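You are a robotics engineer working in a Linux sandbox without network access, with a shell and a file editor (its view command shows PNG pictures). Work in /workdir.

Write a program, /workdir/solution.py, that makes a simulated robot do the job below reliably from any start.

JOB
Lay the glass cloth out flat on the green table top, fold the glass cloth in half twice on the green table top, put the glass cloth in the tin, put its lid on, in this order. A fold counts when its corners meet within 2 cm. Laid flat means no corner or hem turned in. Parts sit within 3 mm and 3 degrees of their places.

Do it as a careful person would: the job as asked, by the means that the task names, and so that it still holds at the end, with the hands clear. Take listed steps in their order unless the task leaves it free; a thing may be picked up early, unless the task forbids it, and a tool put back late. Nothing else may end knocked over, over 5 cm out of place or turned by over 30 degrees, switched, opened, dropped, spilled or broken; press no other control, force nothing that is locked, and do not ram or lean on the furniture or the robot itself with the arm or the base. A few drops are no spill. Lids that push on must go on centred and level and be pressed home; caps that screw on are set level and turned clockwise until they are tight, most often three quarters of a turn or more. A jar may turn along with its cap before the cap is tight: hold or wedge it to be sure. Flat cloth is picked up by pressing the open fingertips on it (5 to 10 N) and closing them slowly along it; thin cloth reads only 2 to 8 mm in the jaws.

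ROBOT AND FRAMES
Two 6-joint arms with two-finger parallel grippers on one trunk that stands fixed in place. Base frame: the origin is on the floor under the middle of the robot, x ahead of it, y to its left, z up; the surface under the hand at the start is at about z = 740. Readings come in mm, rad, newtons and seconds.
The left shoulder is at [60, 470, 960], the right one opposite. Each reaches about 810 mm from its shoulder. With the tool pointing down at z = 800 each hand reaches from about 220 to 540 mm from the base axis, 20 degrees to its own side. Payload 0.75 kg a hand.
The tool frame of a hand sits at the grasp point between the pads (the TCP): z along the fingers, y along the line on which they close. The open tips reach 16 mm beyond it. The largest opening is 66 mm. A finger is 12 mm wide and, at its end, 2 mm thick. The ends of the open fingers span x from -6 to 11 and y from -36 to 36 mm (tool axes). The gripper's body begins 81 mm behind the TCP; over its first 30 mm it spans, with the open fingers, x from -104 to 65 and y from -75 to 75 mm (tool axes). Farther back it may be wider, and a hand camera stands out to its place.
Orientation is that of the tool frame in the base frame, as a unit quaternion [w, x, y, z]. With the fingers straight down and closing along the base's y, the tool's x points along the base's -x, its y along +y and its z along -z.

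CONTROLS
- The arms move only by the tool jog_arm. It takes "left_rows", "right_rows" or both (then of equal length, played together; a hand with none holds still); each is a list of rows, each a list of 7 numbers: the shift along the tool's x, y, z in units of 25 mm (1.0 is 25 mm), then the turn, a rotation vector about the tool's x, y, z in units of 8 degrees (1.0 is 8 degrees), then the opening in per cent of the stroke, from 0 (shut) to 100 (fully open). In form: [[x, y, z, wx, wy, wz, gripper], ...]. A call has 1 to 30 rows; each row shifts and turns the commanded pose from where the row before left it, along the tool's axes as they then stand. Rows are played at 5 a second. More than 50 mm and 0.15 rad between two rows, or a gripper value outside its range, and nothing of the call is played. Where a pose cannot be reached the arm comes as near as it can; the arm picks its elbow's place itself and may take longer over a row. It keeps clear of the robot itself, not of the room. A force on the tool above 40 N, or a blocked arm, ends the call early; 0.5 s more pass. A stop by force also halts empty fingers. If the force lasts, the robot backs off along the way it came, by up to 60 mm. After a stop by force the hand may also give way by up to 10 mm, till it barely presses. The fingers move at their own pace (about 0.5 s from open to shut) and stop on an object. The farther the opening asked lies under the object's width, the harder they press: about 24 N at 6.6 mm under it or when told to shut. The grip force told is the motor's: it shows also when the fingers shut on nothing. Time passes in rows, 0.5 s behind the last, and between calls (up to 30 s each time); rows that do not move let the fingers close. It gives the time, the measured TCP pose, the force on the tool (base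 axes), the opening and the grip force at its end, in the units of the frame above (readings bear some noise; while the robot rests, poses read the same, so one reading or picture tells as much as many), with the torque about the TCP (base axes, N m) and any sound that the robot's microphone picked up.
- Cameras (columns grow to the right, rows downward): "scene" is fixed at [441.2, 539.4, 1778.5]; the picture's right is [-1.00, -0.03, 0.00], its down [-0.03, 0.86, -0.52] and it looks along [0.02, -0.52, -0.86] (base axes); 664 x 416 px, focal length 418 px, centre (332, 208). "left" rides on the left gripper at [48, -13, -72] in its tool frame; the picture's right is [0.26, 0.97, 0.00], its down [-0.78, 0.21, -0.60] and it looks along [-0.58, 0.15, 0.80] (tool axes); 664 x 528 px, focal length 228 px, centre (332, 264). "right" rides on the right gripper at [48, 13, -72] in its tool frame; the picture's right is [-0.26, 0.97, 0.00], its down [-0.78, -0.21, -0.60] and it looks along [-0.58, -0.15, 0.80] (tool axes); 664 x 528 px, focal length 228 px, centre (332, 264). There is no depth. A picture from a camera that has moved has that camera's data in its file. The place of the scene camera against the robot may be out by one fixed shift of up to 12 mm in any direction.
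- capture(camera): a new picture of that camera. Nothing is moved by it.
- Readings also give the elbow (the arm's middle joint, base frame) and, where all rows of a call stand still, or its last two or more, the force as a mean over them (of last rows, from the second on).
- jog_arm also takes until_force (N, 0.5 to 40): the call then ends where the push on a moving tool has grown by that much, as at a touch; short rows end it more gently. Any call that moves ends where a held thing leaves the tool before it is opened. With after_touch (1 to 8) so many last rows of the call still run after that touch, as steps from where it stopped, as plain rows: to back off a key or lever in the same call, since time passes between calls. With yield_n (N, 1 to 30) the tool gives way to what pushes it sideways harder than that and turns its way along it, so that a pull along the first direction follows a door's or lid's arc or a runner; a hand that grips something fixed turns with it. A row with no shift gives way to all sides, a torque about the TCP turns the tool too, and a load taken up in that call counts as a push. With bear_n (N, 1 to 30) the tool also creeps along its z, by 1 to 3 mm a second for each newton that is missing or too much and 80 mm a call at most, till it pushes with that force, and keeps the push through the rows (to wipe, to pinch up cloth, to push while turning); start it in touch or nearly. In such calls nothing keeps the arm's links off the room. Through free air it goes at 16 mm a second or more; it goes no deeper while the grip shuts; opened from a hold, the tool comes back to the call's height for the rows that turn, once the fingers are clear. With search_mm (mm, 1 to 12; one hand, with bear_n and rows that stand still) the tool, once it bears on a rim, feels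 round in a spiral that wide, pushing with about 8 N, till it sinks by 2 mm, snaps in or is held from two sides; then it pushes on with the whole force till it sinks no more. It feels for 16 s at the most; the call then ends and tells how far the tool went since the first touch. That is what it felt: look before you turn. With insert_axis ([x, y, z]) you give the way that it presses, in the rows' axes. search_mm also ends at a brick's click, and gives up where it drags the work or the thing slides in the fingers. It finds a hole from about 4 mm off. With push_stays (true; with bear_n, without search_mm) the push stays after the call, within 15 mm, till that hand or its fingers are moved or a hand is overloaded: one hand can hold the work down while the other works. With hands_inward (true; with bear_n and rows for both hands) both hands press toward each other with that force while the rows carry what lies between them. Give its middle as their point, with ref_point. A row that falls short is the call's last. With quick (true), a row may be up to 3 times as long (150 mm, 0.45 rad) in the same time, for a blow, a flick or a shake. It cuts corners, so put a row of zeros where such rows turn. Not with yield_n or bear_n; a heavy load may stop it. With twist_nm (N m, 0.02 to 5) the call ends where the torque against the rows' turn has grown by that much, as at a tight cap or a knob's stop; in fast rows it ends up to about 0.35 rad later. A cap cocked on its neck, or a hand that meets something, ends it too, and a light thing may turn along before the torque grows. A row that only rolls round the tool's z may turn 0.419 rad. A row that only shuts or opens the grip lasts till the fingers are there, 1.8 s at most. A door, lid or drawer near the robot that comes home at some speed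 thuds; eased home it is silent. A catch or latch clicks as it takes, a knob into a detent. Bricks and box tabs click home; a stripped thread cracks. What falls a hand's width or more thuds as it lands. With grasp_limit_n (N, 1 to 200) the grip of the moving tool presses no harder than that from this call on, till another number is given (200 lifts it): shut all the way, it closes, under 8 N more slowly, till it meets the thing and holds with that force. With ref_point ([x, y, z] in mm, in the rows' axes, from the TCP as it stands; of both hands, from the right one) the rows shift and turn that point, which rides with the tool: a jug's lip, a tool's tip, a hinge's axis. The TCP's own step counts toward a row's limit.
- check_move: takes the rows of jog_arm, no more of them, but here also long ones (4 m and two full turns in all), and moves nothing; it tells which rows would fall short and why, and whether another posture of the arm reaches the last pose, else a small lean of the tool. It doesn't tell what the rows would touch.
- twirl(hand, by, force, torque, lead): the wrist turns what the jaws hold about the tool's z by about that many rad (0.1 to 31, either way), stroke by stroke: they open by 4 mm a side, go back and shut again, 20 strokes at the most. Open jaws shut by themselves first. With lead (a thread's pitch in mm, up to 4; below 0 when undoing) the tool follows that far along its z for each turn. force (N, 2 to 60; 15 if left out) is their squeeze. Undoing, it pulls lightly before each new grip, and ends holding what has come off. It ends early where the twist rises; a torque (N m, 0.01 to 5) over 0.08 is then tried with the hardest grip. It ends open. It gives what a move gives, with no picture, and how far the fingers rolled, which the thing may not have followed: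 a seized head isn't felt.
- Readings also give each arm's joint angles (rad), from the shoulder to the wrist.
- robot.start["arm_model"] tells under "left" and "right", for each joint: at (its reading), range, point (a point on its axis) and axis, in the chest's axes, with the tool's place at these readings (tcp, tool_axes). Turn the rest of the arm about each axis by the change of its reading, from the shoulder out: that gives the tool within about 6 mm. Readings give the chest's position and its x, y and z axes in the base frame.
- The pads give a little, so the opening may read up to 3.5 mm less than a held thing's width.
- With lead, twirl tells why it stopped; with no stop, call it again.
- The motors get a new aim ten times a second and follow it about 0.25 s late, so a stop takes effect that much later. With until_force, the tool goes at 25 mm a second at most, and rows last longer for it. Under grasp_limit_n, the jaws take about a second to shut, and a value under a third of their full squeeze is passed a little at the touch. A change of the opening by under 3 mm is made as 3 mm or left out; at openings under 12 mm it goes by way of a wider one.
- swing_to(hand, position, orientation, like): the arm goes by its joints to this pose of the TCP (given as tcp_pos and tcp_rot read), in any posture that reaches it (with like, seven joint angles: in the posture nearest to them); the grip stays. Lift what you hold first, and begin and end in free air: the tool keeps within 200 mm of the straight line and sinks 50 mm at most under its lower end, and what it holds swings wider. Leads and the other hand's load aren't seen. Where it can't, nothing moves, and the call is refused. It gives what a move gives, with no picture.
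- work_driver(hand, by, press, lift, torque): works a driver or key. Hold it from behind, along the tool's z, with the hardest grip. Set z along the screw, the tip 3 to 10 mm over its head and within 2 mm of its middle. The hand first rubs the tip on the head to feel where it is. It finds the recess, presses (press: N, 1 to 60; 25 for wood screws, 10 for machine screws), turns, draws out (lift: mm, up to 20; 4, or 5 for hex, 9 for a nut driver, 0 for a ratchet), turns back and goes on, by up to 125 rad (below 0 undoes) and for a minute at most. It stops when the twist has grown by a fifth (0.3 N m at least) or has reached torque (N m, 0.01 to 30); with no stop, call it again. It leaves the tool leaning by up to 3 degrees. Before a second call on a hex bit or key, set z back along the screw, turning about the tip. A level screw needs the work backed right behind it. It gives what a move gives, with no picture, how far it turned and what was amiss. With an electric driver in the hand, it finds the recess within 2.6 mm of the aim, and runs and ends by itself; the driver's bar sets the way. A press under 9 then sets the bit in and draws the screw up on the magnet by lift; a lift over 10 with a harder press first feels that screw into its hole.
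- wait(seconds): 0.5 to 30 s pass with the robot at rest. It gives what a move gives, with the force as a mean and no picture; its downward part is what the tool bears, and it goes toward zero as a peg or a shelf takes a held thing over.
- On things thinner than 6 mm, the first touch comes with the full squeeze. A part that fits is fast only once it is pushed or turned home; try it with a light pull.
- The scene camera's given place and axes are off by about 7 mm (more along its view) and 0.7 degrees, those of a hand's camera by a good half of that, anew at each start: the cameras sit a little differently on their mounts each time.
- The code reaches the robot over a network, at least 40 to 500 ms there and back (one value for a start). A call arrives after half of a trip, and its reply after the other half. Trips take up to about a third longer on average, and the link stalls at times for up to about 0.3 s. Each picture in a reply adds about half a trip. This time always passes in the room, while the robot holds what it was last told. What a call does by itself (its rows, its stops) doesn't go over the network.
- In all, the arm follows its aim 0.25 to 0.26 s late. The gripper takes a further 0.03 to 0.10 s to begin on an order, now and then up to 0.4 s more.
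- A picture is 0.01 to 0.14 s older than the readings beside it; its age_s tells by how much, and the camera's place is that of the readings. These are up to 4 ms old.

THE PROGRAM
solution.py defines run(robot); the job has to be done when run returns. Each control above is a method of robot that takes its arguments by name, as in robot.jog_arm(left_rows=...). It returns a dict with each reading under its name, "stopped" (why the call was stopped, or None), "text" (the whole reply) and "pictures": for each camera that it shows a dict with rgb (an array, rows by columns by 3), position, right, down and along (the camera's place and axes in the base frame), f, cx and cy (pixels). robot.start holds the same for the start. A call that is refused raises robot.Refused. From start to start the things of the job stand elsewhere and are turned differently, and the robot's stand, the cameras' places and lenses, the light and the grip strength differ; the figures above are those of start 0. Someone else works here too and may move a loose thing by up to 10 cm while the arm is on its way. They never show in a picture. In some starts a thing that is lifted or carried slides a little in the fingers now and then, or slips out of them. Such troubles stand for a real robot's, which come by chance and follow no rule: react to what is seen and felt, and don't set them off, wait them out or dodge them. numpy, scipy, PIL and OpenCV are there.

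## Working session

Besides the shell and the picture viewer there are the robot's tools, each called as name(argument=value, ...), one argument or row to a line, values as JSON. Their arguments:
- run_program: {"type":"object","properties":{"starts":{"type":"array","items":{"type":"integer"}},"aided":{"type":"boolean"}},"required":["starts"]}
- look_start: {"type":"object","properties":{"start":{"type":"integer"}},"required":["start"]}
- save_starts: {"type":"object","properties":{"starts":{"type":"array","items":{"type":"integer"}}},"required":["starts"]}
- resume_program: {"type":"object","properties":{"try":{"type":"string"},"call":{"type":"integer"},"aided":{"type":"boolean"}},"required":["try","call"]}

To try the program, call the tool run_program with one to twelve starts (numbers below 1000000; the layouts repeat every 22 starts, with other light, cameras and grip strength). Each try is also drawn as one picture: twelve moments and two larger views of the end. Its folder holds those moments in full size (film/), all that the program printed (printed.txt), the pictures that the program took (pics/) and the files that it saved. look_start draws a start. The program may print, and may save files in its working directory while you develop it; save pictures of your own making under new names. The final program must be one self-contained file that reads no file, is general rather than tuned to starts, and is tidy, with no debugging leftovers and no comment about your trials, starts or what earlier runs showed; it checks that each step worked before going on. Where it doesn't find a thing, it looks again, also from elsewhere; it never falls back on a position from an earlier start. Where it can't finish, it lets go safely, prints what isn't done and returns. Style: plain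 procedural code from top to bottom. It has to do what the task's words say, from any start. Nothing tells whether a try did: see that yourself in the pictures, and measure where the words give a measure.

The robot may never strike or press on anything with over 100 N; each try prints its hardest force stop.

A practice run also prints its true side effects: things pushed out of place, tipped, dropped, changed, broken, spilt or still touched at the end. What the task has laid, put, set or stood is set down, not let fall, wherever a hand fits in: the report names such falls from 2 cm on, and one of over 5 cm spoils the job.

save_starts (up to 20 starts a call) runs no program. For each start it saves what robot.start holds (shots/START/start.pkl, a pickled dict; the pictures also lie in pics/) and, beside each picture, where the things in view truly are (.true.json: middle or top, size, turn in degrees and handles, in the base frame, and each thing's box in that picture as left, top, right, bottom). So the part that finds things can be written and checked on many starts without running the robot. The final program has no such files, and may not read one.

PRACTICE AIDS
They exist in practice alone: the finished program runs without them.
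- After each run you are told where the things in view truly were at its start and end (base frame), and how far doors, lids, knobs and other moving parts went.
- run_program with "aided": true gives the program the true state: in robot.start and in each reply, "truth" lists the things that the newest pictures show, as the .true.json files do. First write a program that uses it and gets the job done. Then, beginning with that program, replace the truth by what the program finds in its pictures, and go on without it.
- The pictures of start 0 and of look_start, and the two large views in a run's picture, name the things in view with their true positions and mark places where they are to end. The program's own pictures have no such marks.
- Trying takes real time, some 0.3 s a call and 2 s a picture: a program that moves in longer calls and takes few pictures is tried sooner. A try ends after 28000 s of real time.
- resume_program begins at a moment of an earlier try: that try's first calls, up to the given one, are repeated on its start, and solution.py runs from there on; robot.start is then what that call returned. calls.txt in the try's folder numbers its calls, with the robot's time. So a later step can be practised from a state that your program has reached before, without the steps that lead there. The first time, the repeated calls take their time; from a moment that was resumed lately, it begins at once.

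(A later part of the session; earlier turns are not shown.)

```bash
cd /workdir; cat dev/parts/p1*.py dev/parts/p2*.py
```

```text
"""Lay the glass cloth flat, fold it twice, put it in the tin and put the lid on.

Lengths are in mm and angles in degrees; places are in the base frame. The pose
of a hand is the point between its fingertips together with the tool's axes.
"""
import cv2
import numpy as np
from scipy.ndimage import gaussian_filter1d, map_coordinates
from scipy.optimize import least_squares
from scipy.spatial.transform import Rotation

HANDS = ("left", "right")
SIDE = {"left": 1.0, "right": -1.0}
OTHER = {"left": "right", "right": "left"}
UP = np.array([0.0, 0.0, 1.0])

# The arms and their grippers.
UPPER_ARM, FOREARM, WRIST_TO_TCP = 305.9, 300.0, 200.0
STROKE = 66.0
TIP = np.array([4.0, 0.0, 16.0])
GRIPPER_HULL = np.array([[x, s * y, z] for s in (1, -1) for x, y, z in (
    (56, 27, -64), (68, 27, -80), (20, 75, -81), (-20, 75, -81),
    (-104, 25, -81), (-132, 25, -105), (18, 45, -40), (-18, 45, -40))], float)
FINGER_HULL = np.array([[4, y, z] for y in (-16, 16) for z in (16, -24)], float)
GRIPPER_BALLS = np.array([
    (0, 0, -5, 20), (0, 22, -50, 20), (0, -22, -50, 20), (58, 0, -76, 32), (-50, 0, -118, 20),
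    (-102, 0, -116, 33), (0, 0, -130, 38), (0, 0, -165, 40), (0, 0, -200, 45),
    *((0, y, -95, 22) for y in (-60, -30, 0, 30, 60))], float)
BALL_RADII = np.r_[GRIPPER_BALLS[:, 3], np.full(5, 48.0)]
STAND_FRONT, STAND_TOP = 184.0, 865.0

# The things of the job.
TABLE = 740.0
CLOTH = 346.0
TIN_HALF, TIN_RIM = 112.7, 790.0
LID_HALF, LID_PLATE, KNOB_TOP, KNOB_WIDTH = 114.0, 751.0, 774.0, 24.0

state = {}


class Unfinished(Exception):
    """A step of the job cannot be done."""


# ---------------------------------------------------------------- geometry

def unit(v):
    return np.asarray(v, float) / (np.linalg.norm(v, axis=-1, keepdims=True) + 1e-9)


def dot(a, b):
    return (a * b).sum(axis=-1)


def distance(a, b):
    return np.linalg.norm(np.subtract(a, b), axis=-1)


def at(xy, z):
    return np.array([xy[0], xy[1], z], float)


def direction(angle):
    return np.array([np.cos(np.radians(angle)), np.sin(np.radians(angle))])


def bearing(v):
    return np.degrees(np.arctan2(v[1], v[0]))


def wrapped(angle, period=360.0):
    return (angle + period / 2) % period - period / 2


def about_z(angle):
    return Rotation.from_euler("z", angle, degrees=True).as_matrix()


def tool_axes(heading, tilt=0.0, roll=0.0):
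    """Fingers down, leaning by tilt toward heading and closing across it; roll leans them sideways."""
    angles = np.stack(np.broadcast_arrays(heading, roll, np.negative(tilt)), axis=-1)
    return Rotation.from_euler("ZXY", angles, degrees=True).as_matrix() @ np.diag([-1.0, 1.0, -1.0])


def heading_of(axes):
    return bearing(axes[:, 1]) - 90


def angle_between(axes, other):
    return np.degrees(np.arccos(np.clip(((axes * other).sum(axis=(-1, -2)) - 1) / 2, -1, 1)))


# ---------------------------------------------------------------- arm model

def azimuth(hand, place):
    return bearing(np.asarray(place)[:2] - state["shoulder"][hand][:2])


def joint_lines(hand, tcp, axes):
    """Axis and a point on it for each of the six joints, from the shoulder out."""
    shoulder, fingers = state["shoulder"][hand], axes[..., 2]
    wrist = tcp - WRIST_TO_TCP * fingers
    arm = wrist - shoulder
    out, span = unit(arm * [1, 1, 0]), np.linalg.norm(arm, axis=-1)
    cosine = (span ** 2 + UPPER_ARM ** 2 - FOREARM ** 2) / (2 * span * UPPER_ARM)
    rise = (np.arctan2(arm[..., 2], dot(arm, out)) + np.arccos(np.minimum(cosine, 1.0)))[..., None]
    elbow = shoulder + UPPER_ARM * (np.cos(rise) * out + np.sin(rise) * UP)
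    forearm, across = unit(wrist - elbow), np.cross(UP, out)
    return [(UP, shoulder), (across, shoulder), (across, elbow), (forearm, wrist),
            (unit(np.cross(forearm, fingers)), wrist), (fingers, wrist)]


def wrist_roll(hand, tip, axes):
    bend = joint_lines(hand, tip - axes @ TIP, axes)[4][0]
    return np.degrees(np.arctan2(dot(bend, axes[..., 0]), dot(bend, axes[..., 1])))


def within_reach(hand, tip, axes, margin=0.0):
    lines = joint_lines(hand, tip - axes @ TIP, axes)
    (_, shoulder), (across, _), (_, elbow), (forearm, wrist), (bend, _), (fingers, _) = lines
    return ((distance(wrist, shoulder) < 586 - margin) & (elbow[..., 2] > shoulder[2] + 60)
            & (dot(forearm, fingers) > -0.5) & (dot(forearm, fingers) < 0.975)
            & (dot(bend, across) > 0.25) & (np.abs(wrist_roll(hand, tip, axes)) < 150))


def misalignment(lines, offsets):
    """Rigid motion of the tool that results from offsets of the joint readings."""
    turn, shift = np.eye(3), np.zeros(3)
    for (axis, point), offset in list(zip(lines, offsets))[::-1]:
        step = cv2.Rodrigues(np.radians(offset) * axis)[0]
        turn, shift = step @ turn, step @ (shift - point) + point
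    return turn, shift


def read_pose(hand):
    w, x, y, z = state["readings"][hand + "_tcp_rot"]
    return (np.array(state["readings"][hand + "_tcp_pos"], float),
            Rotation.from_quat([x, y, z, w]).as_matrix())


def corrected(hand, tcp, axes):
    turn, shift = misalignment(joint_lines(hand, tcp, axes), state["offsets"][hand])
    return turn @ (tcp + axes @ TIP) + shift, turn @ axes


def pose_of(hand):
    """Where the fingertips truly are."""
    return corrected(hand, *read_pose(hand))


def aim_of(hand):
    """Where the fingertips were last sent."""
    return corrected(hand, *state["aim"][hand])


def as_read(hand, tip, axes):
    """The readings at which the fingertips truly have this pose."""
    tcp, read = tip - axes @ TIP, axes
    for _ in range(4):
        turn, shift = misalignment(joint_lines(hand, tcp, read), state["offsets"][hand])
        tcp, read = turn.T @ (tip - axes @ TIP - shift), turn.T @ axes
    return tcp, read


def turn_between(hand, start, end):
    """The turn from one pose to another (in tool axes) that does not pass the wrist's stop."""
    turn = Rotation.from_matrix(start[1].T @ end[1]).as_rotvec()
    (base, roll), (last_base, last_roll) = (
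        (azimuth(hand, tip), wrapped(heading_of(axes) - azimuth(hand, tip)))
        for tip, axes in (start[:2], end[:2]))
    if abs(wrapped(last_base - base) + last_roll - roll) > 180:
        turn -= 2 * np.pi * unit(turn)
    return turn


def on_gripper(tip, axes, points):
    """Where points given in the tool's frame are."""
    return tip + (points - TIP) @ np.swapaxes(axes, -1, -2)


def clear_of_things(tip, axes):
    """Whether the gripper stays off the table, the stand and the tin's walls."""
    body, fingers = on_gripper(tip, axes, GRIPPER_HULL), on_gripper(tip, axes, FINGER_HULL)
    blocked = (body[..., 2] < TABLE + 20) | (body[..., 0] < STAND_FRONT) & (body[..., 2] < STAND_TOP)
    blocked = blocked.any(axis=-1)
    for points, inside in ((body, 0), (fingers, TIN_HALF - 12)) if "tin" in state else ():
        off_centre = square_distance(points[..., :2], state["tin"])
        blocked |= ((off_centre > inside) & (off_centre < TIN_HALF + 12)
                    & (points[..., 2] < TIN_RIM + 10)).any(axis=-1)
    return ~blocked


def square_distance(points, place):
    """Half the side of the square about place (x, y, yaw) on which each point lies."""
    return np.abs((points - place[:2]) @ about_z(place[2])[:2, :2]).max(axis=-1)


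def least_tilt(hand, tip, heading, low=0, high=45, margin=0.0):
    """The most upright tilt with which the hand gets there, or None."""
    for tilt in range(low, high + 1, 3):
        axes = tool_axes(heading, tilt)
        if within_reach(hand, tip, axes, margin):
            return tilt if clear_of_things(tip, axes) else None
    return None


def arm_balls(hand, tip, axes):
    """The centres of balls with BALL_RADII that cover the gripper and the forearm."""
    (_, elbow), (_, wrist) = joint_lines(hand, tip - axes @ TIP, axes)[2:4]
    return np.concatenate([on_gripper(tip, axes, GRIPPER_BALLS[:, :3]),
                           np.linspace(wrist, elbow, 6, axis=-2)[..., 1:, :]], axis=-2)


def gap_between(one, other):
    """The free space between two arms given as balls; one may be a stack of them."""
    return (distance(one[..., None, :], other) - BALL_RADII[:, None] - BALL_RADII).min(axis=(-1, -2))


def postures(hand, tip, candidates, costs, margin=0.0):
    """Those of the candidate axes with which a hand can be at tip and their costs, cheapest first."""
    usable = within_reach(hand, tip, candidates, margin) & clear_of_things(tip, candidates)
    order = np.flatnonzero(usable & np.isfinite(costs))
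    order = order[np.argsort(costs[order])][:500]
    return candidates[order], costs[order]


def keep_apart(tips, ways):
    """The cheapest postures in which the hands don't touch, as (axes by hand, cost), or None."""
    if not all(len(costs) for _, costs in ways.values()):
        return None
    if len(ways) == 1:
        (hand, (candidates, costs)), = ways.items()
        return {hand: candidates[0]}, costs[0]
    (left, left_costs), (right, right_costs) = ways["left"], ways["right"]
    left_balls = arm_balls("left", tips["left"], left)
    best, least = None, np.inf
    for axes, cost, balls in zip(right, right_costs, arm_balls("right", tips["right"], right)):
        count = np.searchsorted(left_costs, least - cost)
        if count == 0:
            break
        gaps = gap_between(left_balls[:count], balls)
        totals = np.where(gaps > 20, cost + left_costs[:count] + 1.5 * np.maximum(40 - gaps, 0), np.inf)
        if totals.min() < least:
            best, least = {"left": left[np.argmin(totals)], "right": axes}, totals.min()
    return best and (best, least)


# ---------------------------------------------------------------- moving

def grip_width(hand):
    return state["readings"][hand + "_grip_width"]


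def follow(paths, speed=240.0, rest=0, **options):
    """Take hands through their waypoints (tip, axes, opening); None keeps a value.

    The hands' paths have equally many waypoints and are played together.
    Returns False if the motion was stopped early.
    """
    rows = {hand: [] for hand in paths}
    for waypoints in zip(*paths.values()):
        legs, count = {}, 1
        for hand, (tip, axes, opening) in zip(paths, waypoints):
            last_tip, last_axes = aim_of(hand)
            goal = as_read(hand, last_tip if tip is None else np.asarray(tip, float),
                           last_axes if axes is None else axes)
            start = state["aim"][hand]
            shift = goal[0] - start[0]
            turn = turn_between(hand, start, goal)
            count = max(count, int(np.linalg.norm(shift) / (speed / 5)) + 1,
                        int(np.degrees(np.linalg.norm(turn)) / 8.4) + 1)
            legs[hand] = (start[1], shift, turn)
            state["aim"][hand] = goal
            if opening is not None:
                state["opening"][hand] = min(100.0, 100.0 * opening / STROKE)
        for hand, (axes, shift, turn) in legs.items():
            for _ in range(count):
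                row = [*(axes.T @ shift / count / 25), *(np.degrees(turn) / count / 8)]
                rows[hand].append([float(v) for v in row + [state["opening"][hand]]])
                axes = axes @ cv2.Rodrigues(turn / count)[0]
    for hand in rows:
        rows[hand] += [[0.0] * 6 + [float(state["opening"][hand])]] * rest
    arrived = True
    for first in range(0, len(next(iter(rows.values()))), 30):
        batch = {hand + "_rows": rows[hand][first:first + 30] for hand in rows}
        reply = state["readings"] = state["robot"].jog_arm(**batch, **options)
        arrived = not reply["stopped"] and "out of reach" not in reply["text"]
        if not arrived:
            break
    if not arrived or any(distance(read_pose(hand)[0], state["aim"][hand][0]) > 45 for hand in paths):
        note("LOST", reply["stopped"], [(h, read_pose(h)[0], state["aim"][h][0]) for h in paths], [l for l in reply["text"].split("\n") if not l.startswith(("left_", "right_", "chest", "time", "truth"))][:3])  #D
        lose_aim(paths)
        arrived = False
    trace(paths)  #D
    return arrived


def lose_aim(hands):
    """After a motion that ended early, all that is known of the hands' aims is where they are."""
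    for hand in hands:
        state["aim"][hand] = read_pose(hand)
        state["adrift"].add(hand)


def regain_aim(hand):
    """Send a hand in free air to its aim outright, so that later steps start from a known pose."""
    tcp, axes = state["aim"][hand]
    try:
        state["readings"] = state["robot"].swing_to(
            hand=hand, position=tcp.tolist(), like=list(state["readings"][hand + "_joint angles"]),
            orientation=np.roll(Rotation.from_matrix(axes).as_quat(), 1).tolist())
        state["adrift"].discard(hand)
    except state["robot"].Refused as refusal:
        note("REFUSED", refusal)  #D
        pass


def move(goals, speed=240.0, rest=0, **options):
    return follow({hand: [goal] for hand, goal in goals.items()}, speed, rest, **options)


def set_grip(hands, opening):
    """Open or shut the fingers; if a stop halts them on the way, they are told again."""
    return any(move({hand: (None, None, opening) for hand in hands}, rest=2) for _ in range(3))


def home_in(goals, tolerance=1.5, tries=3):
    """Bring resting fingertips onto their goals, which friction and weight hold them off.

    A goal without a height leaves the height as it is.
    """
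    for _ in range(tries):
        steps = {}
        for hand, goal in goals.items():
            miss = np.zeros(3)
            miss[:len(goal)] = goal - pose_of(hand)[0][:len(goal)]
            if np.linalg.norm(miss) > tolerance:
                steps[hand] = (aim_of(hand)[0] + miss, None, None)
        if not steps or not move(steps, speed=100):
            break


def parking(hand):
    """A pose back over the stand, out of the scene camera's view of the table."""
    return np.array([150.0, SIDE[hand] * 200, 930.0]), tool_axes(-SIDE[hand] * 70), STROKE


def drawn_in(hand, tip, axes):
    """The tip, or if the arm can't stretch so far, a point that much nearer the shoulder."""
    inward = at(unit(state["shoulder"][hand][:2] - tip[:2]), 0)
    return next((tip + step * inward for step in range(0, 90, 10)
                 if within_reach(hand, tip + step * inward, axes)), tip)


def route(hand, start, goal, height):
    """Waypoints from one pose to another by way of that height."""
    far = distance(goal[0][:2], start[0][:2]) > 60
    rise, over = (drawn_in(hand, at(tip, max(tip[2], height)), axes) if far else tip
                  for tip, axes in (start[:2], goal[:2]))
    return [(rise, start[1], None), (over, *goal[1:]), goal]


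def crowding(stages, height):
    """How badly the arms get in each other's way if they go to these goals in turn."""
    poses, total = {hand: aim_of(hand) for hand in HANDS}, 0.0
    for goals in stages:
        paths = {hand: route(hand, poses[hand], goals[hand], height) for hand in goals}
        for leg in range(3):
            ends = dict(poses, **{hand: paths[hand][leg][:2] for hand in goals})
            for share in np.linspace(0.125, 1, 8):
                balls = []
                for hand in HANDS:
                    (tip, axes), end = poses[hand], ends[hand][0]
                    turn = cv2.Rodrigues(share * turn_between(hand, poses[hand], ends[hand]))[0]
                    balls.append(arm_balls(hand, tip + share * (end - tip), axes @ turn))
                total += max(14 - gap_between(*balls), 0)
            poses = ends
    return total


def travel(goals, height=880.0):
    """Go to poses (tip, axes, opening), one hand after the other if they would meet."""
    choices = [[goals]]
    for hand in goals:
        other = OTHER[hand]
        in_turn = [{hand: goals[hand]}] + ([{other: goals[other]}] if other in goals else [])
        choices += [in_turn, [{other: parking(other)}] + in_turn]
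    if crowding(choices[0], height) > 0:
        choices.sort(key=lambda stages: crowding(stages, height) + 3 * len(stages))
        note("crowded", [(len(s), crowding(s, height)) for s in choices])  #D
    for stage in choices[0]:
        if not any(follow({hand: route(hand, aim_of(hand), goal, height + extra)
                           for hand, goal in stage.items()}) for extra in (0, 30)):
            return False
        for hand in state["adrift"] & set(stage):
            regain_aim(hand)
    return True


def park(hands):
    return travel({hand: parking(hand) for hand in hands}, height=920.0)

# ---------------------------------------------------------------- pictures

def colour_classes(shot):
    """Sort the pixels into green table, blue tinware and white or red cloth."""
    smooth = cv2.GaussianBlur(shot["rgb"].astype(np.float32), (0, 0), 0.7)
    log = np.log(smooth + 6)
    green = log[..., 1] - (log[..., 0] + log[..., 2]) / 2
    blue = log[..., 2] - log[..., 0]
    table = (green > 0.14) & (smooth[..., 1] > 70)
    if shot["camera"] not in state["table colour"] or table.mean() > 0.2:
        state["table colour"][shot["camera"]] = [
            np.median(channel[table]) for channel in (green, blue, smooth[..., 1])]
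    green0, blue0, light = state["table colour"][shot["camera"]]
    shot["smooth"], shot["light"] = smooth, light
    shot["green"] = (green > green0 - 0.11) & (smooth[..., 1] > 0.2 * light)
    shot["blue"] = ~shot["green"] & (blue > blue0 + 0.14) & (smooth[..., 2] > 0.12 * light)
    shot["white"] = ~shot["green"] & (blue < blue0 + 0.06) & (smooth.max(axis=2) > 0.55 * light)


def prepare(camera, picture):
    shot = {"camera": camera, "rgb": picture["rgb"], "f": picture["f"],
            "centre": np.array([picture["cx"], picture["cy"]], float),
            "position": np.array(picture["position"], float),
            "axes": np.array([picture[k] for k in ("right", "down", "along")], float).T}
    colour_classes(shot)
    if camera in HANDS:
        shot["tcp"], shot["tool"] = read_pose(camera)
        shot["lines"] = joint_lines(camera, shot["tcp"], shot["tool"])
        if grip_width(camera) > 60:
            measure_mount(shot)
    return shot


def snap(camera):
    reply = state["robot"].capture(camera=camera)
    record(camera, reply)  #D
    return prepare(camera, reply["pictures"][camera])


def camera_pose(shot):
    """The calibrated place and axes of the camera that took the picture."""
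    camera = shot["camera"]
    offsets = state["offsets"][camera]
    if camera == "scene":
        turn = cv2.Rodrigues(np.radians(offsets[3:]))[0]
        return shot["position"] + offsets[:3], turn @ shot["axes"]
    turn, shift = misalignment(shot["lines"], offsets)
    position = shot["position"] + shot["tool"] @ state["mount"][camera]
    return turn @ position + shift, turn @ shot["axes"]


def project(shot, points, camera=None):
    position, axes = camera or camera_pose(shot)
    seen = (points - position) @ axes
    return seen[..., :2] / np.maximum(seen[..., 2:], 1.0) * shot["f"] + shot["centre"]


def on_plane(shot, pixels, z):
    """Where the rays through these pixels meet the level plane at height z."""
    position, axes = camera_pose(shot)
    flat = (np.atleast_2d(pixels) - shot["centre"]) / shot["f"]
    rays = np.c_[flat, np.ones(len(flat))] @ axes.T
    return position[:2] + rays[:, :2] * (z - position[2]) / np.minimum(rays[:, 2:], -0.05)


def measure_mount(shot):
    """Learn how the camera sits on its hand from the open fingertips in the picture."""
    hand = shot["camera"]
    half = grip_width(hand) / 2 + 0.5
    tips = shot["tcp"] + np.array([[8.6, half, 16.7], [8.6, -half, 16.7]]) @ shot["tool"].T

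    def seen_with(mount):
        return project(shot, tips, (shot["position"] + shot["tool"] @ mount, shot["axes"]))

    nominal, found = seen_with(np.zeros(3)), []
    for pixel, opposite in zip(nominal, nominal[::-1]):
        left, top = (pixel - 32).astype(int)
        window = shot["smooth"][top:top + 65, left:left + 65].max(axis=2)
        dark, bright = np.percentile(window, [6, 65])
        if dark > 0.6 * bright:
            return
        rows, cols = np.nonzero(largest_blob(window < (dark + bright) / 2))
        end = np.argmax(0.6 * np.sign(opposite[0] - pixel[0]) * cols - rows)
        if min(cols[end], rows[end], 64 - cols[end]) < 3:
            return
        found.append([left + cols[end] + 0.5, top + rows[end] + 0.5])
    fit = least_squares(lambda mount: (seen_with(mount) - found).ravel(), np.zeros(3))
    if np.abs(fit.fun).max() < 2 and np.linalg.norm(fit.x) < 14:
        state["mounts seen"][hand].append(fit.x)
        state["mount"][hand] = np.median(state["mounts seen"][hand], axis=0)


def largest_blob(mask):
    count, labels, stats, _ = cv2.connectedComponentsWithStats(mask.astype(np.uint8))
    return labels == 1 + np.argmax(stats[1:, 4]) if count > 1 else mask


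def outlines(mask):
    found, _ = cv2.findContours(mask.astype(np.uint8), cv2.RETR_EXTERNAL, cv2.CHAIN_APPROX_NONE)
    return sorted((c[:, 0] for c in found), key=cv2.contourArea, reverse=True)


def viewpoint(hand, target, standoff, heading=None, low=0):
    """A pose from which the hand's camera sees the target clear of the fingers."""
    headings = [azimuth(hand, target)] if heading is None else [heading, azimuth(hand, target)]
    for heading in headings:
        for tilt in range(low, 66, 3):
            axes = tool_axes(heading, tilt)
            lens = target - standoff * axes @ unit([-0.085, 0.0, 1.0])
            tip = lens + axes @ (TIP - [48.0, 0.0, -72.0])
            if within_reach(hand, tip, axes):
                return tip, axes, STROKE
    raise Unfinished("a place is too far off to look at")


# ---------------------------------------------------------------- tin and lid

def solid(kind, place, lift=0.0):
    """Corners of the tin or of the lid's plate, standing at place (x, y, yaw)."""
    if kind == "tin":
        quarter, levels = [(TIN_HALF - 4.5, TIN_HALF), (TIN_HALF, TIN_HALF - 4.5)], (TABLE, TIN_RIM)
    else:
        quarter, levels = [(LID_HALF, LID_HALF)], (LID_PLATE - 2, LID_PLATE + 0.5)
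    corners = np.array([[sx * x, sy * y, z + lift] for x, y in quarter
                        for sx in (1, -1) for sy in (1, -1) for z in levels])
    return corners @ about_z(place[2]).T + at(place, 0)


def hull_distance(corners, pixels):
    """Signed distance of each pixel from the convex outline of the corners."""
    hull = corners[cv2.convexHull(corners.astype(np.float32), returnPoints=False)[:, 0]]
    sides = np.roll(hull, -1, axis=0) - hull
    normals = np.c_[sides[:, 1], -sides[:, 0]] / np.linalg.norm(sides, axis=1)[:, None]
    return (pixels @ normals.T - (normals * hull).sum(axis=1)).max(axis=1)


def blue_edge(shot, outline):
    """The parts of a blue blob's outline that border on the table, to a fraction of a pixel."""
    along = np.roll(outline, -4, axis=0) - np.roll(outline, 4, axis=0)
    normals = np.c_[-along[:, 1], along[:, 0]] / (np.linalg.norm(along, axis=1)[:, None] + 1e-9)
    probes = outline[:, None] + np.arange(-3, 4.1, 0.5)[:, None] * normals[:, None]
    rows, cols = probes[..., 1], probes[..., 0]
    blueness = shot["smooth"][..., 2] - shot["smooth"][..., 1]
    profile = map_coordinates(blueness, [rows, cols], order=1, mode="nearest")
    inner, outer = profile[:, :2].mean(axis=1), profile[:, -2:].mean(axis=1)
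    on_table = map_coordinates(shot["green"].astype(np.uint8), [rows[:, -1], cols[:, -1]], order=0)
    share = np.clip((profile - outer[:, None]) / (inner - outer + 1e-6)[:, None], 0, 1)
    edge = outline + (share.sum(axis=1) * 0.5 - 3.25)[:, None] * normals + 0.5
    return edge[(on_table > 0) & (inner - outer > 15)]


def blue_blobs(shot):
    """The outlines of all blue things in the picture, and their edges against the table."""
    blobs = [c for c in outlines(shot["blue"]) if cv2.contourArea(c) > 150]
    return blobs, np.vstack([np.zeros((0, 2))] + [blue_edge(shot, c) for c in blobs])


def shows_knob(shot, place):
    """Whether there is something dark where the knob of a lid at this place would be."""
    def brightness(radius, heights):
        probes = np.array([at(place[:2] + radius * direction(angle), z)
                           for angle in range(0, 360, 30) for z in heights])
        return map_coordinates(shot["smooth"][..., 2], project(shot, probes).T[::-1] - 0.5, order=1)

    note("knob", shot["camera"], place, np.percentile(brightness(6, (756, 764, 772)), 30) / np.median(brightness(45, [751])))  #D
    return np.percentile(brightness(6, (756, 764, 772)), 30) < 0.8 * np.median(brightness(45, [751]))


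def find(shot, kind, near=None, lift=0.0):
    """Fit the tin or the lid, raised by lift, to the picture. Returns (place, edge pixels) or None."""
    top = lift + (TIN_RIM if kind == "tin" else LID_PLATE)
    blobs, edges = blue_blobs(shot)
    best = None
    for blob in blobs[:4]:
        spread = on_plane(shot, blob, top).astype(np.float32)
        middle, size, yaw = cv2.minAreaRect(spread)
        starts = [np.array([*middle, yaw])] if 120 < max(size) < 400 else []
        if near is not None and np.median(square_distance(spread, near)) < 170:
            starts.append(np.array(near, float))
        for place in starts:
            for reach in (190, 165):
                edge = edges[square_distance(on_plane(shot, edges, top), place) < reach]
                if len(edge) < 60:
                    break
                edge = edge[::len(edge) // 150 + 1]
                fit = least_squares(lambda p: hull_distance(project(shot, solid(kind, p, lift)), edge),
                                    place, loss="soft_l1", f_scale=0.5)
                place = fit.x
            else:
                scale = np.linalg.norm(camera_pose(shot)[0] - at(place, top)) / shot["f"]
                misfit = np.percentile(np.abs(fit.fun), 70) * scale
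                local = (on_plane(shot, edge, top) - place[:2]) @ about_z(place[2])[:2, :2]
                sure = 0.1 < np.mean(np.abs(local[:, 0]) > np.abs(local[:, 1])) < 0.9
                if near is None:
                    likely = shows_knob(shot, place) == (kind == "lid")
                else:
                    likely = np.linalg.norm(place[:2] - near[:2]) < 150
                if sure and likely and misfit < 18 and (best is None or misfit < best[0]):
                    best = (misfit, place, edge[np.abs(fit.fun) * scale < 3 * misfit + 3])
    note("find", shot["camera"], kind, best and best[:2], best and len(best[2]))  #D
    return best and best[1:]


def calibrate():
    """Fit the scene camera's pose and the joints' offsets to all sightings of tin and lid.

    A sighting is a thing at rest with its edges in pictures from several cameras.
    """
    sightings, cameras = state["sightings"], ("scene",) + HANDS
    spread = np.array([7, 7, 8, 0.45, 0.45, 0.45] + [1.5, 0.6, 0.6, 3.5, 2.5, 4.0] * 2)
    working = {}
    for hand in HANDS:
        tcp = at(state["shoulder"][hand][:2] + 500 * direction(-SIDE[hand] * 40), TABLE + 20)
        working[hand] = tcp, joint_lines(hand, tcp, tool_axes(0))

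    def misfits(values):
        state["offsets"].update(zip(cameras, values[:18].reshape(3, 6)))
        terms = [0.3 * values[:18] / spread]
        for hand, (tcp, lines) in working.items():
            turn, shift = misalignment(lines, state["offsets"][hand])
            terms.append(0.3 * (turn @ tcp + shift - tcp) / 4.0)
        for sighting, place in zip(sightings, values[18:].reshape(-1, 3)):
            sighting["place"] = place
            for shot, edge in sighting["views"]:
                error = hull_distance(project(shot, solid(sighting["kind"], place)), edge)
                terms.append(error / (1 + error ** 2) ** 0.25 * np.sqrt(25 / len(edge)))
        return np.concatenate(terms)

    first = np.concatenate([state["offsets"][c] for c in cameras] + [s["place"] for s in sightings])
    fit = least_squares(misfits, first, max_nfev=25)
    misfits(fit.x)
    note("calibrated", state["offsets"], state["mount"], [s["place"] for s in sightings], fit.cost)  #D


def find_table(shot):
    """The green top's extent: least and greatest x and y."""
    green = cv2.morphologyEx(shot["green"].astype(np.uint8), cv2.MORPH_OPEN, np.ones((5, 5)))
    rim = on_plane(shot, outlines(green)[0] + 0.5, TABLE)
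    return np.percentile(rim, [3, 97], axis=0)
```

```bash
cd /workdir; cat dev/parts/p3*.py dev/parts/p4*.py
```

```text
# ---------------------------------------------------------------- seeing the cloth

def table_view(shots, centre, half, cell, z=TABLE + 2):
    """A plan of the table about centre, each cell from the picture that sees it best.

    It holds the cloth's outline in steps of 1 mm, counter-clockwise, and for each
    point of it whether bare table is seen beside it.
    """
    steps = np.arange(-half, half + cell / 2, cell)
    grid = np.dstack(np.meshgrid(centre[0] + steps, centre[1] + steps, [z]))
    best, share = np.zeros((2,) + grid.shape[:2])
    picture = np.zeros(grid.shape, np.uint8)  #D
    for shot in shots:
        pixels = (project(shot, grid) - 0.5).astype(np.float32)
        tinware = cv2.morphologyEx(shot["blue"].astype(np.uint8), cv2.MORPH_OPEN, np.ones((7, 7)))
        masks = shot["white"], shot["green"] | (tinware > 0)
        known = cv2.morphologyEx((masks[0] | masks[1]).astype(np.uint8), cv2.MORPH_OPEN, np.ones((3, 3)))
        white, green = (cv2.remap((mask * known).astype(np.float32), pixels, None, cv2.INTER_LINEAR)
                        for mask in masks)
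        ray = camera_pose(shot)[0] - grid
        merit = (white + green > 0.8) * ray[..., 2] ** 2 / np.linalg.norm(ray, axis=2) ** 3
        picture[(merit > best) | (best == 0)] = cv2.remap(shot["rgb"], pixels, None, cv2.INTER_LINEAR)[(merit > best) | (best == 0)]  #D
        share = np.where(merit > best, white / (white + green + 1e-6), share)
        best = np.maximum(best, merit)
    on_top = np.all((grid[..., :2] > state["top"][0] + 4) & (grid[..., :2] < state["top"][1] + 3), axis=2)
    view = {"origin": grid[0, 0, :2], "cell": cell, "known": (best > 0) & on_top, "outline": None}
    view["rgb"] = picture  #D
    cloth = (view["known"] & (share > 0.5)).astype(np.uint8)
    bare = (view["known"] & (share <= 0.5)).astype(np.uint8)
    size = 2 * int(1 + 4 / cell) + 1
    cloth = cv2.morphologyEx(cloth, cv2.MORPH_CLOSE, np.ones((size, size))) & (1 - bare)
    blobs = outlines(cloth)
    if not blobs or cv2.contourArea(blobs[0]) * cell ** 2 < 400:
        return view
    ring = blobs[0][::-1]
    seen = cv2.dilate(bare, np.ones((size + 4, size + 4)))[ring[:, 1], ring[:, 0]]
    ring = gaussian_filter1d(view["origin"] + cell * ring, 0.8, axis=0, mode="wrap")
    arc = np.r_[0, np.cumsum(np.linalg.norm(np.diff(ring, axis=0), axis=1))]
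    even = np.arange(0.0, arc[-1])
    view["outline"] = np.c_[np.interp(even, arc, ring[:, 0]), np.interp(even, arc, ring[:, 1])]
    view["seen"] = np.interp(even, arc, seen) > 0.5
    moments = cv2.moments(view["outline"].astype(np.float32))
    view["area"] = moments["m00"]
    view["centre"] = np.array([moments["m10"], moments["m01"]]) / moments["m00"]
    return view


def opening_angles(outline, span):
    """The inner angle at each point of an outline, between the points span mm either side."""
    ahead = np.roll(outline, -span, axis=0) - outline
    behind = np.roll(outline, span, axis=0) - outline
    angles = (bearing(behind.T) - bearing(ahead.T)) % 360
    return angles, bearing(ahead.T) + angles / 2


def corners_of(view, widest=150):
    """The pointed places of the cloth's outline."""
    outline = view["outline"]
    if outline is None:
        return []
    fine, _ = opening_angles(outline, 14)
    middle, inward = opening_angles(outline, 30)
    coarse, _ = opening_angles(outline, 60)
    pointed = (fine + middle) / 2
    corners = []
    for index in np.argsort(pointed):
        if pointed[index] > widest:
            break
        around = np.arange(index - 22, index + 23) % len(outline)
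        if pointed[index] <= pointed[around].min() and view["seen"][around[10:-10]].mean() > 0.8:
            corners.append({"place": outline[index], "inward": inward[index], "index": index,
                            "angles": np.array([fine[index], middle[index], coarse[index]])})
    return corners



def rectangle(view, angle):
    """The corners of a rectangle of cloth whose far side lies toward about that bearing.

    They are the near left, near right, far right and far left one, each where two sides
    would meet. A corner tells how far the cloth falls short of it and how bent the side after it is.
    """
    outline = view["outline"]
    angle += wrapped(cv2.minAreaRect(outline.astype(np.float32))[2] - angle, 90)
    ends = [np.argmax(outline @ direction(angle + turn)) for turn in (135, 225, 315, 45)]
    lines, bends = [], []
    for first, last in zip(ends, np.roll(ends, -1)):
        side = np.roll(outline, -first, axis=0)[:(last - first) % len(outline)]
        if len(side) < 60:
            return None
        side = side[len(side) // 7:-(len(side) // 7)]
        normal = np.linalg.svd(side - side.mean(axis=0), full_matrices=False)[2][1]
        lines.append(np.r_[normal, side.mean(axis=0) @ normal])
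        bends.append(np.abs(side @ normal - lines[-1][2]).max())
    meeting = np.stack([np.roll(lines, 1, axis=0), lines], axis=1)
    if np.abs(np.linalg.det(meeting[..., :2])).min() < 0.7:
        return None
    places = np.linalg.solve(meeting[..., :2], meeting[..., 2:])[..., 0]
    ahead = np.roll(places, -1, axis=0) - places
    inward = unit(ahead) - np.roll(unit(ahead), 1, axis=0)
    return [{"place": place, "inward": bearing(way), "side": np.linalg.norm(side), "bend": bend,
             "missing": -cv2.pointPolygonTest(outline.astype(np.float32), place.tolist(), True)}
            for place, way, side, bend in zip(places, inward, ahead, bends)]

# ---------------------------------------------------------------- the lid

def locate(kind):
    """The rough place of the tin or lid: from the scene camera, else from the hands."""
    found = find(snap("scene"), kind)
    if not found:
        park(HANDS)
        found = find(snap("scene"), kind)
    for hand in HANDS:
        for y in (350, 150, -50):
            if not found:
                park([OTHER[hand]])
                travel({hand: viewpoint(hand, np.array([450.0, SIDE[hand] * y, TABLE]), 480)})
                found = find(snap(hand), kind)
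    if not found:
        raise Unfinished("the %s is nowhere to be seen" % kind)
    return found[0]


def sight(kind, place, cameras):
    """Measure a thing with several cameras at once and calibrate them against it.

    Returns its place, or None if the first camera does not see it.
    """
    views = []
    for camera in cameras:
        shot = snap(camera)
        found = find(shot, kind, place)
        if found:
            views.append((shot, found[1]))
            place = found[0] if camera == cameras[0] else place
        elif camera == cameras[0]:
            return None
    state["sightings"].append({"kind": kind, "place": place, "views": views})
    calibrate()
    true_thing("tin" if kind == "tin" else "tin lid")  #D
    return state["sightings"][-1]["place"]


def measure_lid(hand, place):
    """Look at the lid from above with one hand and from the side with the other."""
    for _ in range(3):
        target = at(place, LID_PLATE)
        travel({hand: viewpoint(hand, target, 400),
                OTHER[hand]: viewpoint(OTHER[hand], target, 560, low=39)})
        seen = sight("lid", place, (hand, OTHER[hand], "scene"))
        if seen is not None:
            return seen
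        place = locate("lid")
    raise Unfinished("the lid cannot be measured")


def measure_tin(place):
    for _ in range(3):
        travel({"right": viewpoint("right", at(place, TIN_RIM), 380)})
        seen = sight("tin", place, ("right",))
        if seen is not None and np.linalg.norm(seen[:2] - place[:2]) < 45:
            state["tin"] = seen
            return
        place = locate("tin") if seen is None else seen
    raise Unfinished("the tin cannot be measured")


def holds_knob(hand):
    return abs(grip_width(hand) - KNOB_WIDTH) < 4.5


def take_knob(hand, place, lift=0.0):
    """Grip the lid, which lies lift over the table, by its knob. Returns where it lay."""
    for _ in range(5):
        heading, top = azimuth(hand, place), KNOB_TOP + lift
        tilt = least_tilt(hand, at(place, top), heading, margin=12)
        if tilt is None:
            raise Unfinished("the lid is out of reach")
        axes = tool_axes(heading, tilt)
        travel({hand: (at(place, top + 75), axes, STROKE)})
        found = find(snap(hand), "lid", place, lift)
        true_thing("tin lid")  #D
        if not found or np.linalg.norm(found[0][:2] - place[:2]) > 25:
            place = found[0] if found else locate("lid")
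            continue
        place = found[0]
        tip = at(place, top - 9) + 8 * axes[:, 2]
        move({hand: (tip + 8 * UP, axes, STROKE)}, speed=150)
        home_in({hand: tip}, tolerance=2.0)
        set_grip([hand], 0)
        if holds_knob(hand):
            return place
        set_grip([hand], STROKE)
        move({hand: (tip + 90 * UP, axes, STROKE)})
    raise Unfinished("the lid's knob cannot be gripped")


def lid_carried_to(hand, place, goals):
    """The hand's pose that puts the gripped lid on the first goal (x, y, yaw) within reach."""
    tip, axes = pose_of(hand)
    axes = aim_of(hand)[1]
    for goal in goals:
        turns = wrapped(goal[2] - place[2], 90) + np.array([0, -90, 90])
        wanted = azimuth(hand, goal) - bearing(-axes[:, 0])
        for turn in sorted(turns, key=lambda t: abs(wrapped(t - wanted))):
            end = at(goal, 0) + about_z(turn) @ (tip - at(place, 0)), about_z(turn) @ axes
            if within_reach(hand, *end) and within_reach(hand, end[0] + 30 * UP, end[1]):
                return end
    raise Unfinished("there is no place for the lid within reach")


def shift_lid(hand, place, goals):
    """Move the lid over the table to one of the goals, low enough not to fall."""
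    for _ in range(4):
        place = take_knob(hand, place)
        tip, axes = lid_carried_to(hand, place, goals)
        follow({hand: [(aim_of(hand)[0] + 28 * UP, None, None), (tip + 24 * UP, axes, None)]}, speed=150)
        carried = holds_knob(hand)
        if carried:
            move({hand: (tip - 7 * UP, axes, None)}, speed=60)
        set_grip([hand], STROKE)
        move({hand: (tip + 95 * UP, axes, STROKE)})
        found = find(snap(hand), "lid", at(tip, goals[0][2]))
        true_thing("tin lid")  #D
        place = found[0] if found else locate("lid")
        if np.linalg.norm(place[:2] - tip[:2]) < 25 and abs(wrapped(place[2] - goals[0][2], 90)) < 12:
            return place
    raise Unfinished("the lid cannot be moved")


def beside_tin():
    """The y at which the free part of the table begins."""
    return solid("tin", state["tin"])[:, 1].max()


def make_room():
    """Find the things, choose where the cloth is to lie and put the lid aside."""
    park(HANDS)
    lid, tin = locate("lid"), locate("tin")
    lid = measure_lid("left", lid)
    measure_tin(tin)
    state["top"] = find_table(snap("scene"))
    side = state["top"][1, 1] - LID_HALF - 6
    nearest = beside_tin() + CLOTH / 2 + 28
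    state["middle"] = max(nearest, min(0.0, side - LID_HALF - CLOTH / 2 - 42))
    note("top", state["top"], "middle", state["middle"])  #D
    y = min(side, state["middle"] + CLOTH / 2 + LID_HALF + 130)
    if solid("lid", lid)[:, 1].min() < max(state["middle"], 50) + CLOTH / 2 + 60:
        lid = shift_lid("left", lid, [np.array([x, y, 0.0]) for x in (590, 570, 550, 530, 490)])
    state["lid"] = lid
```

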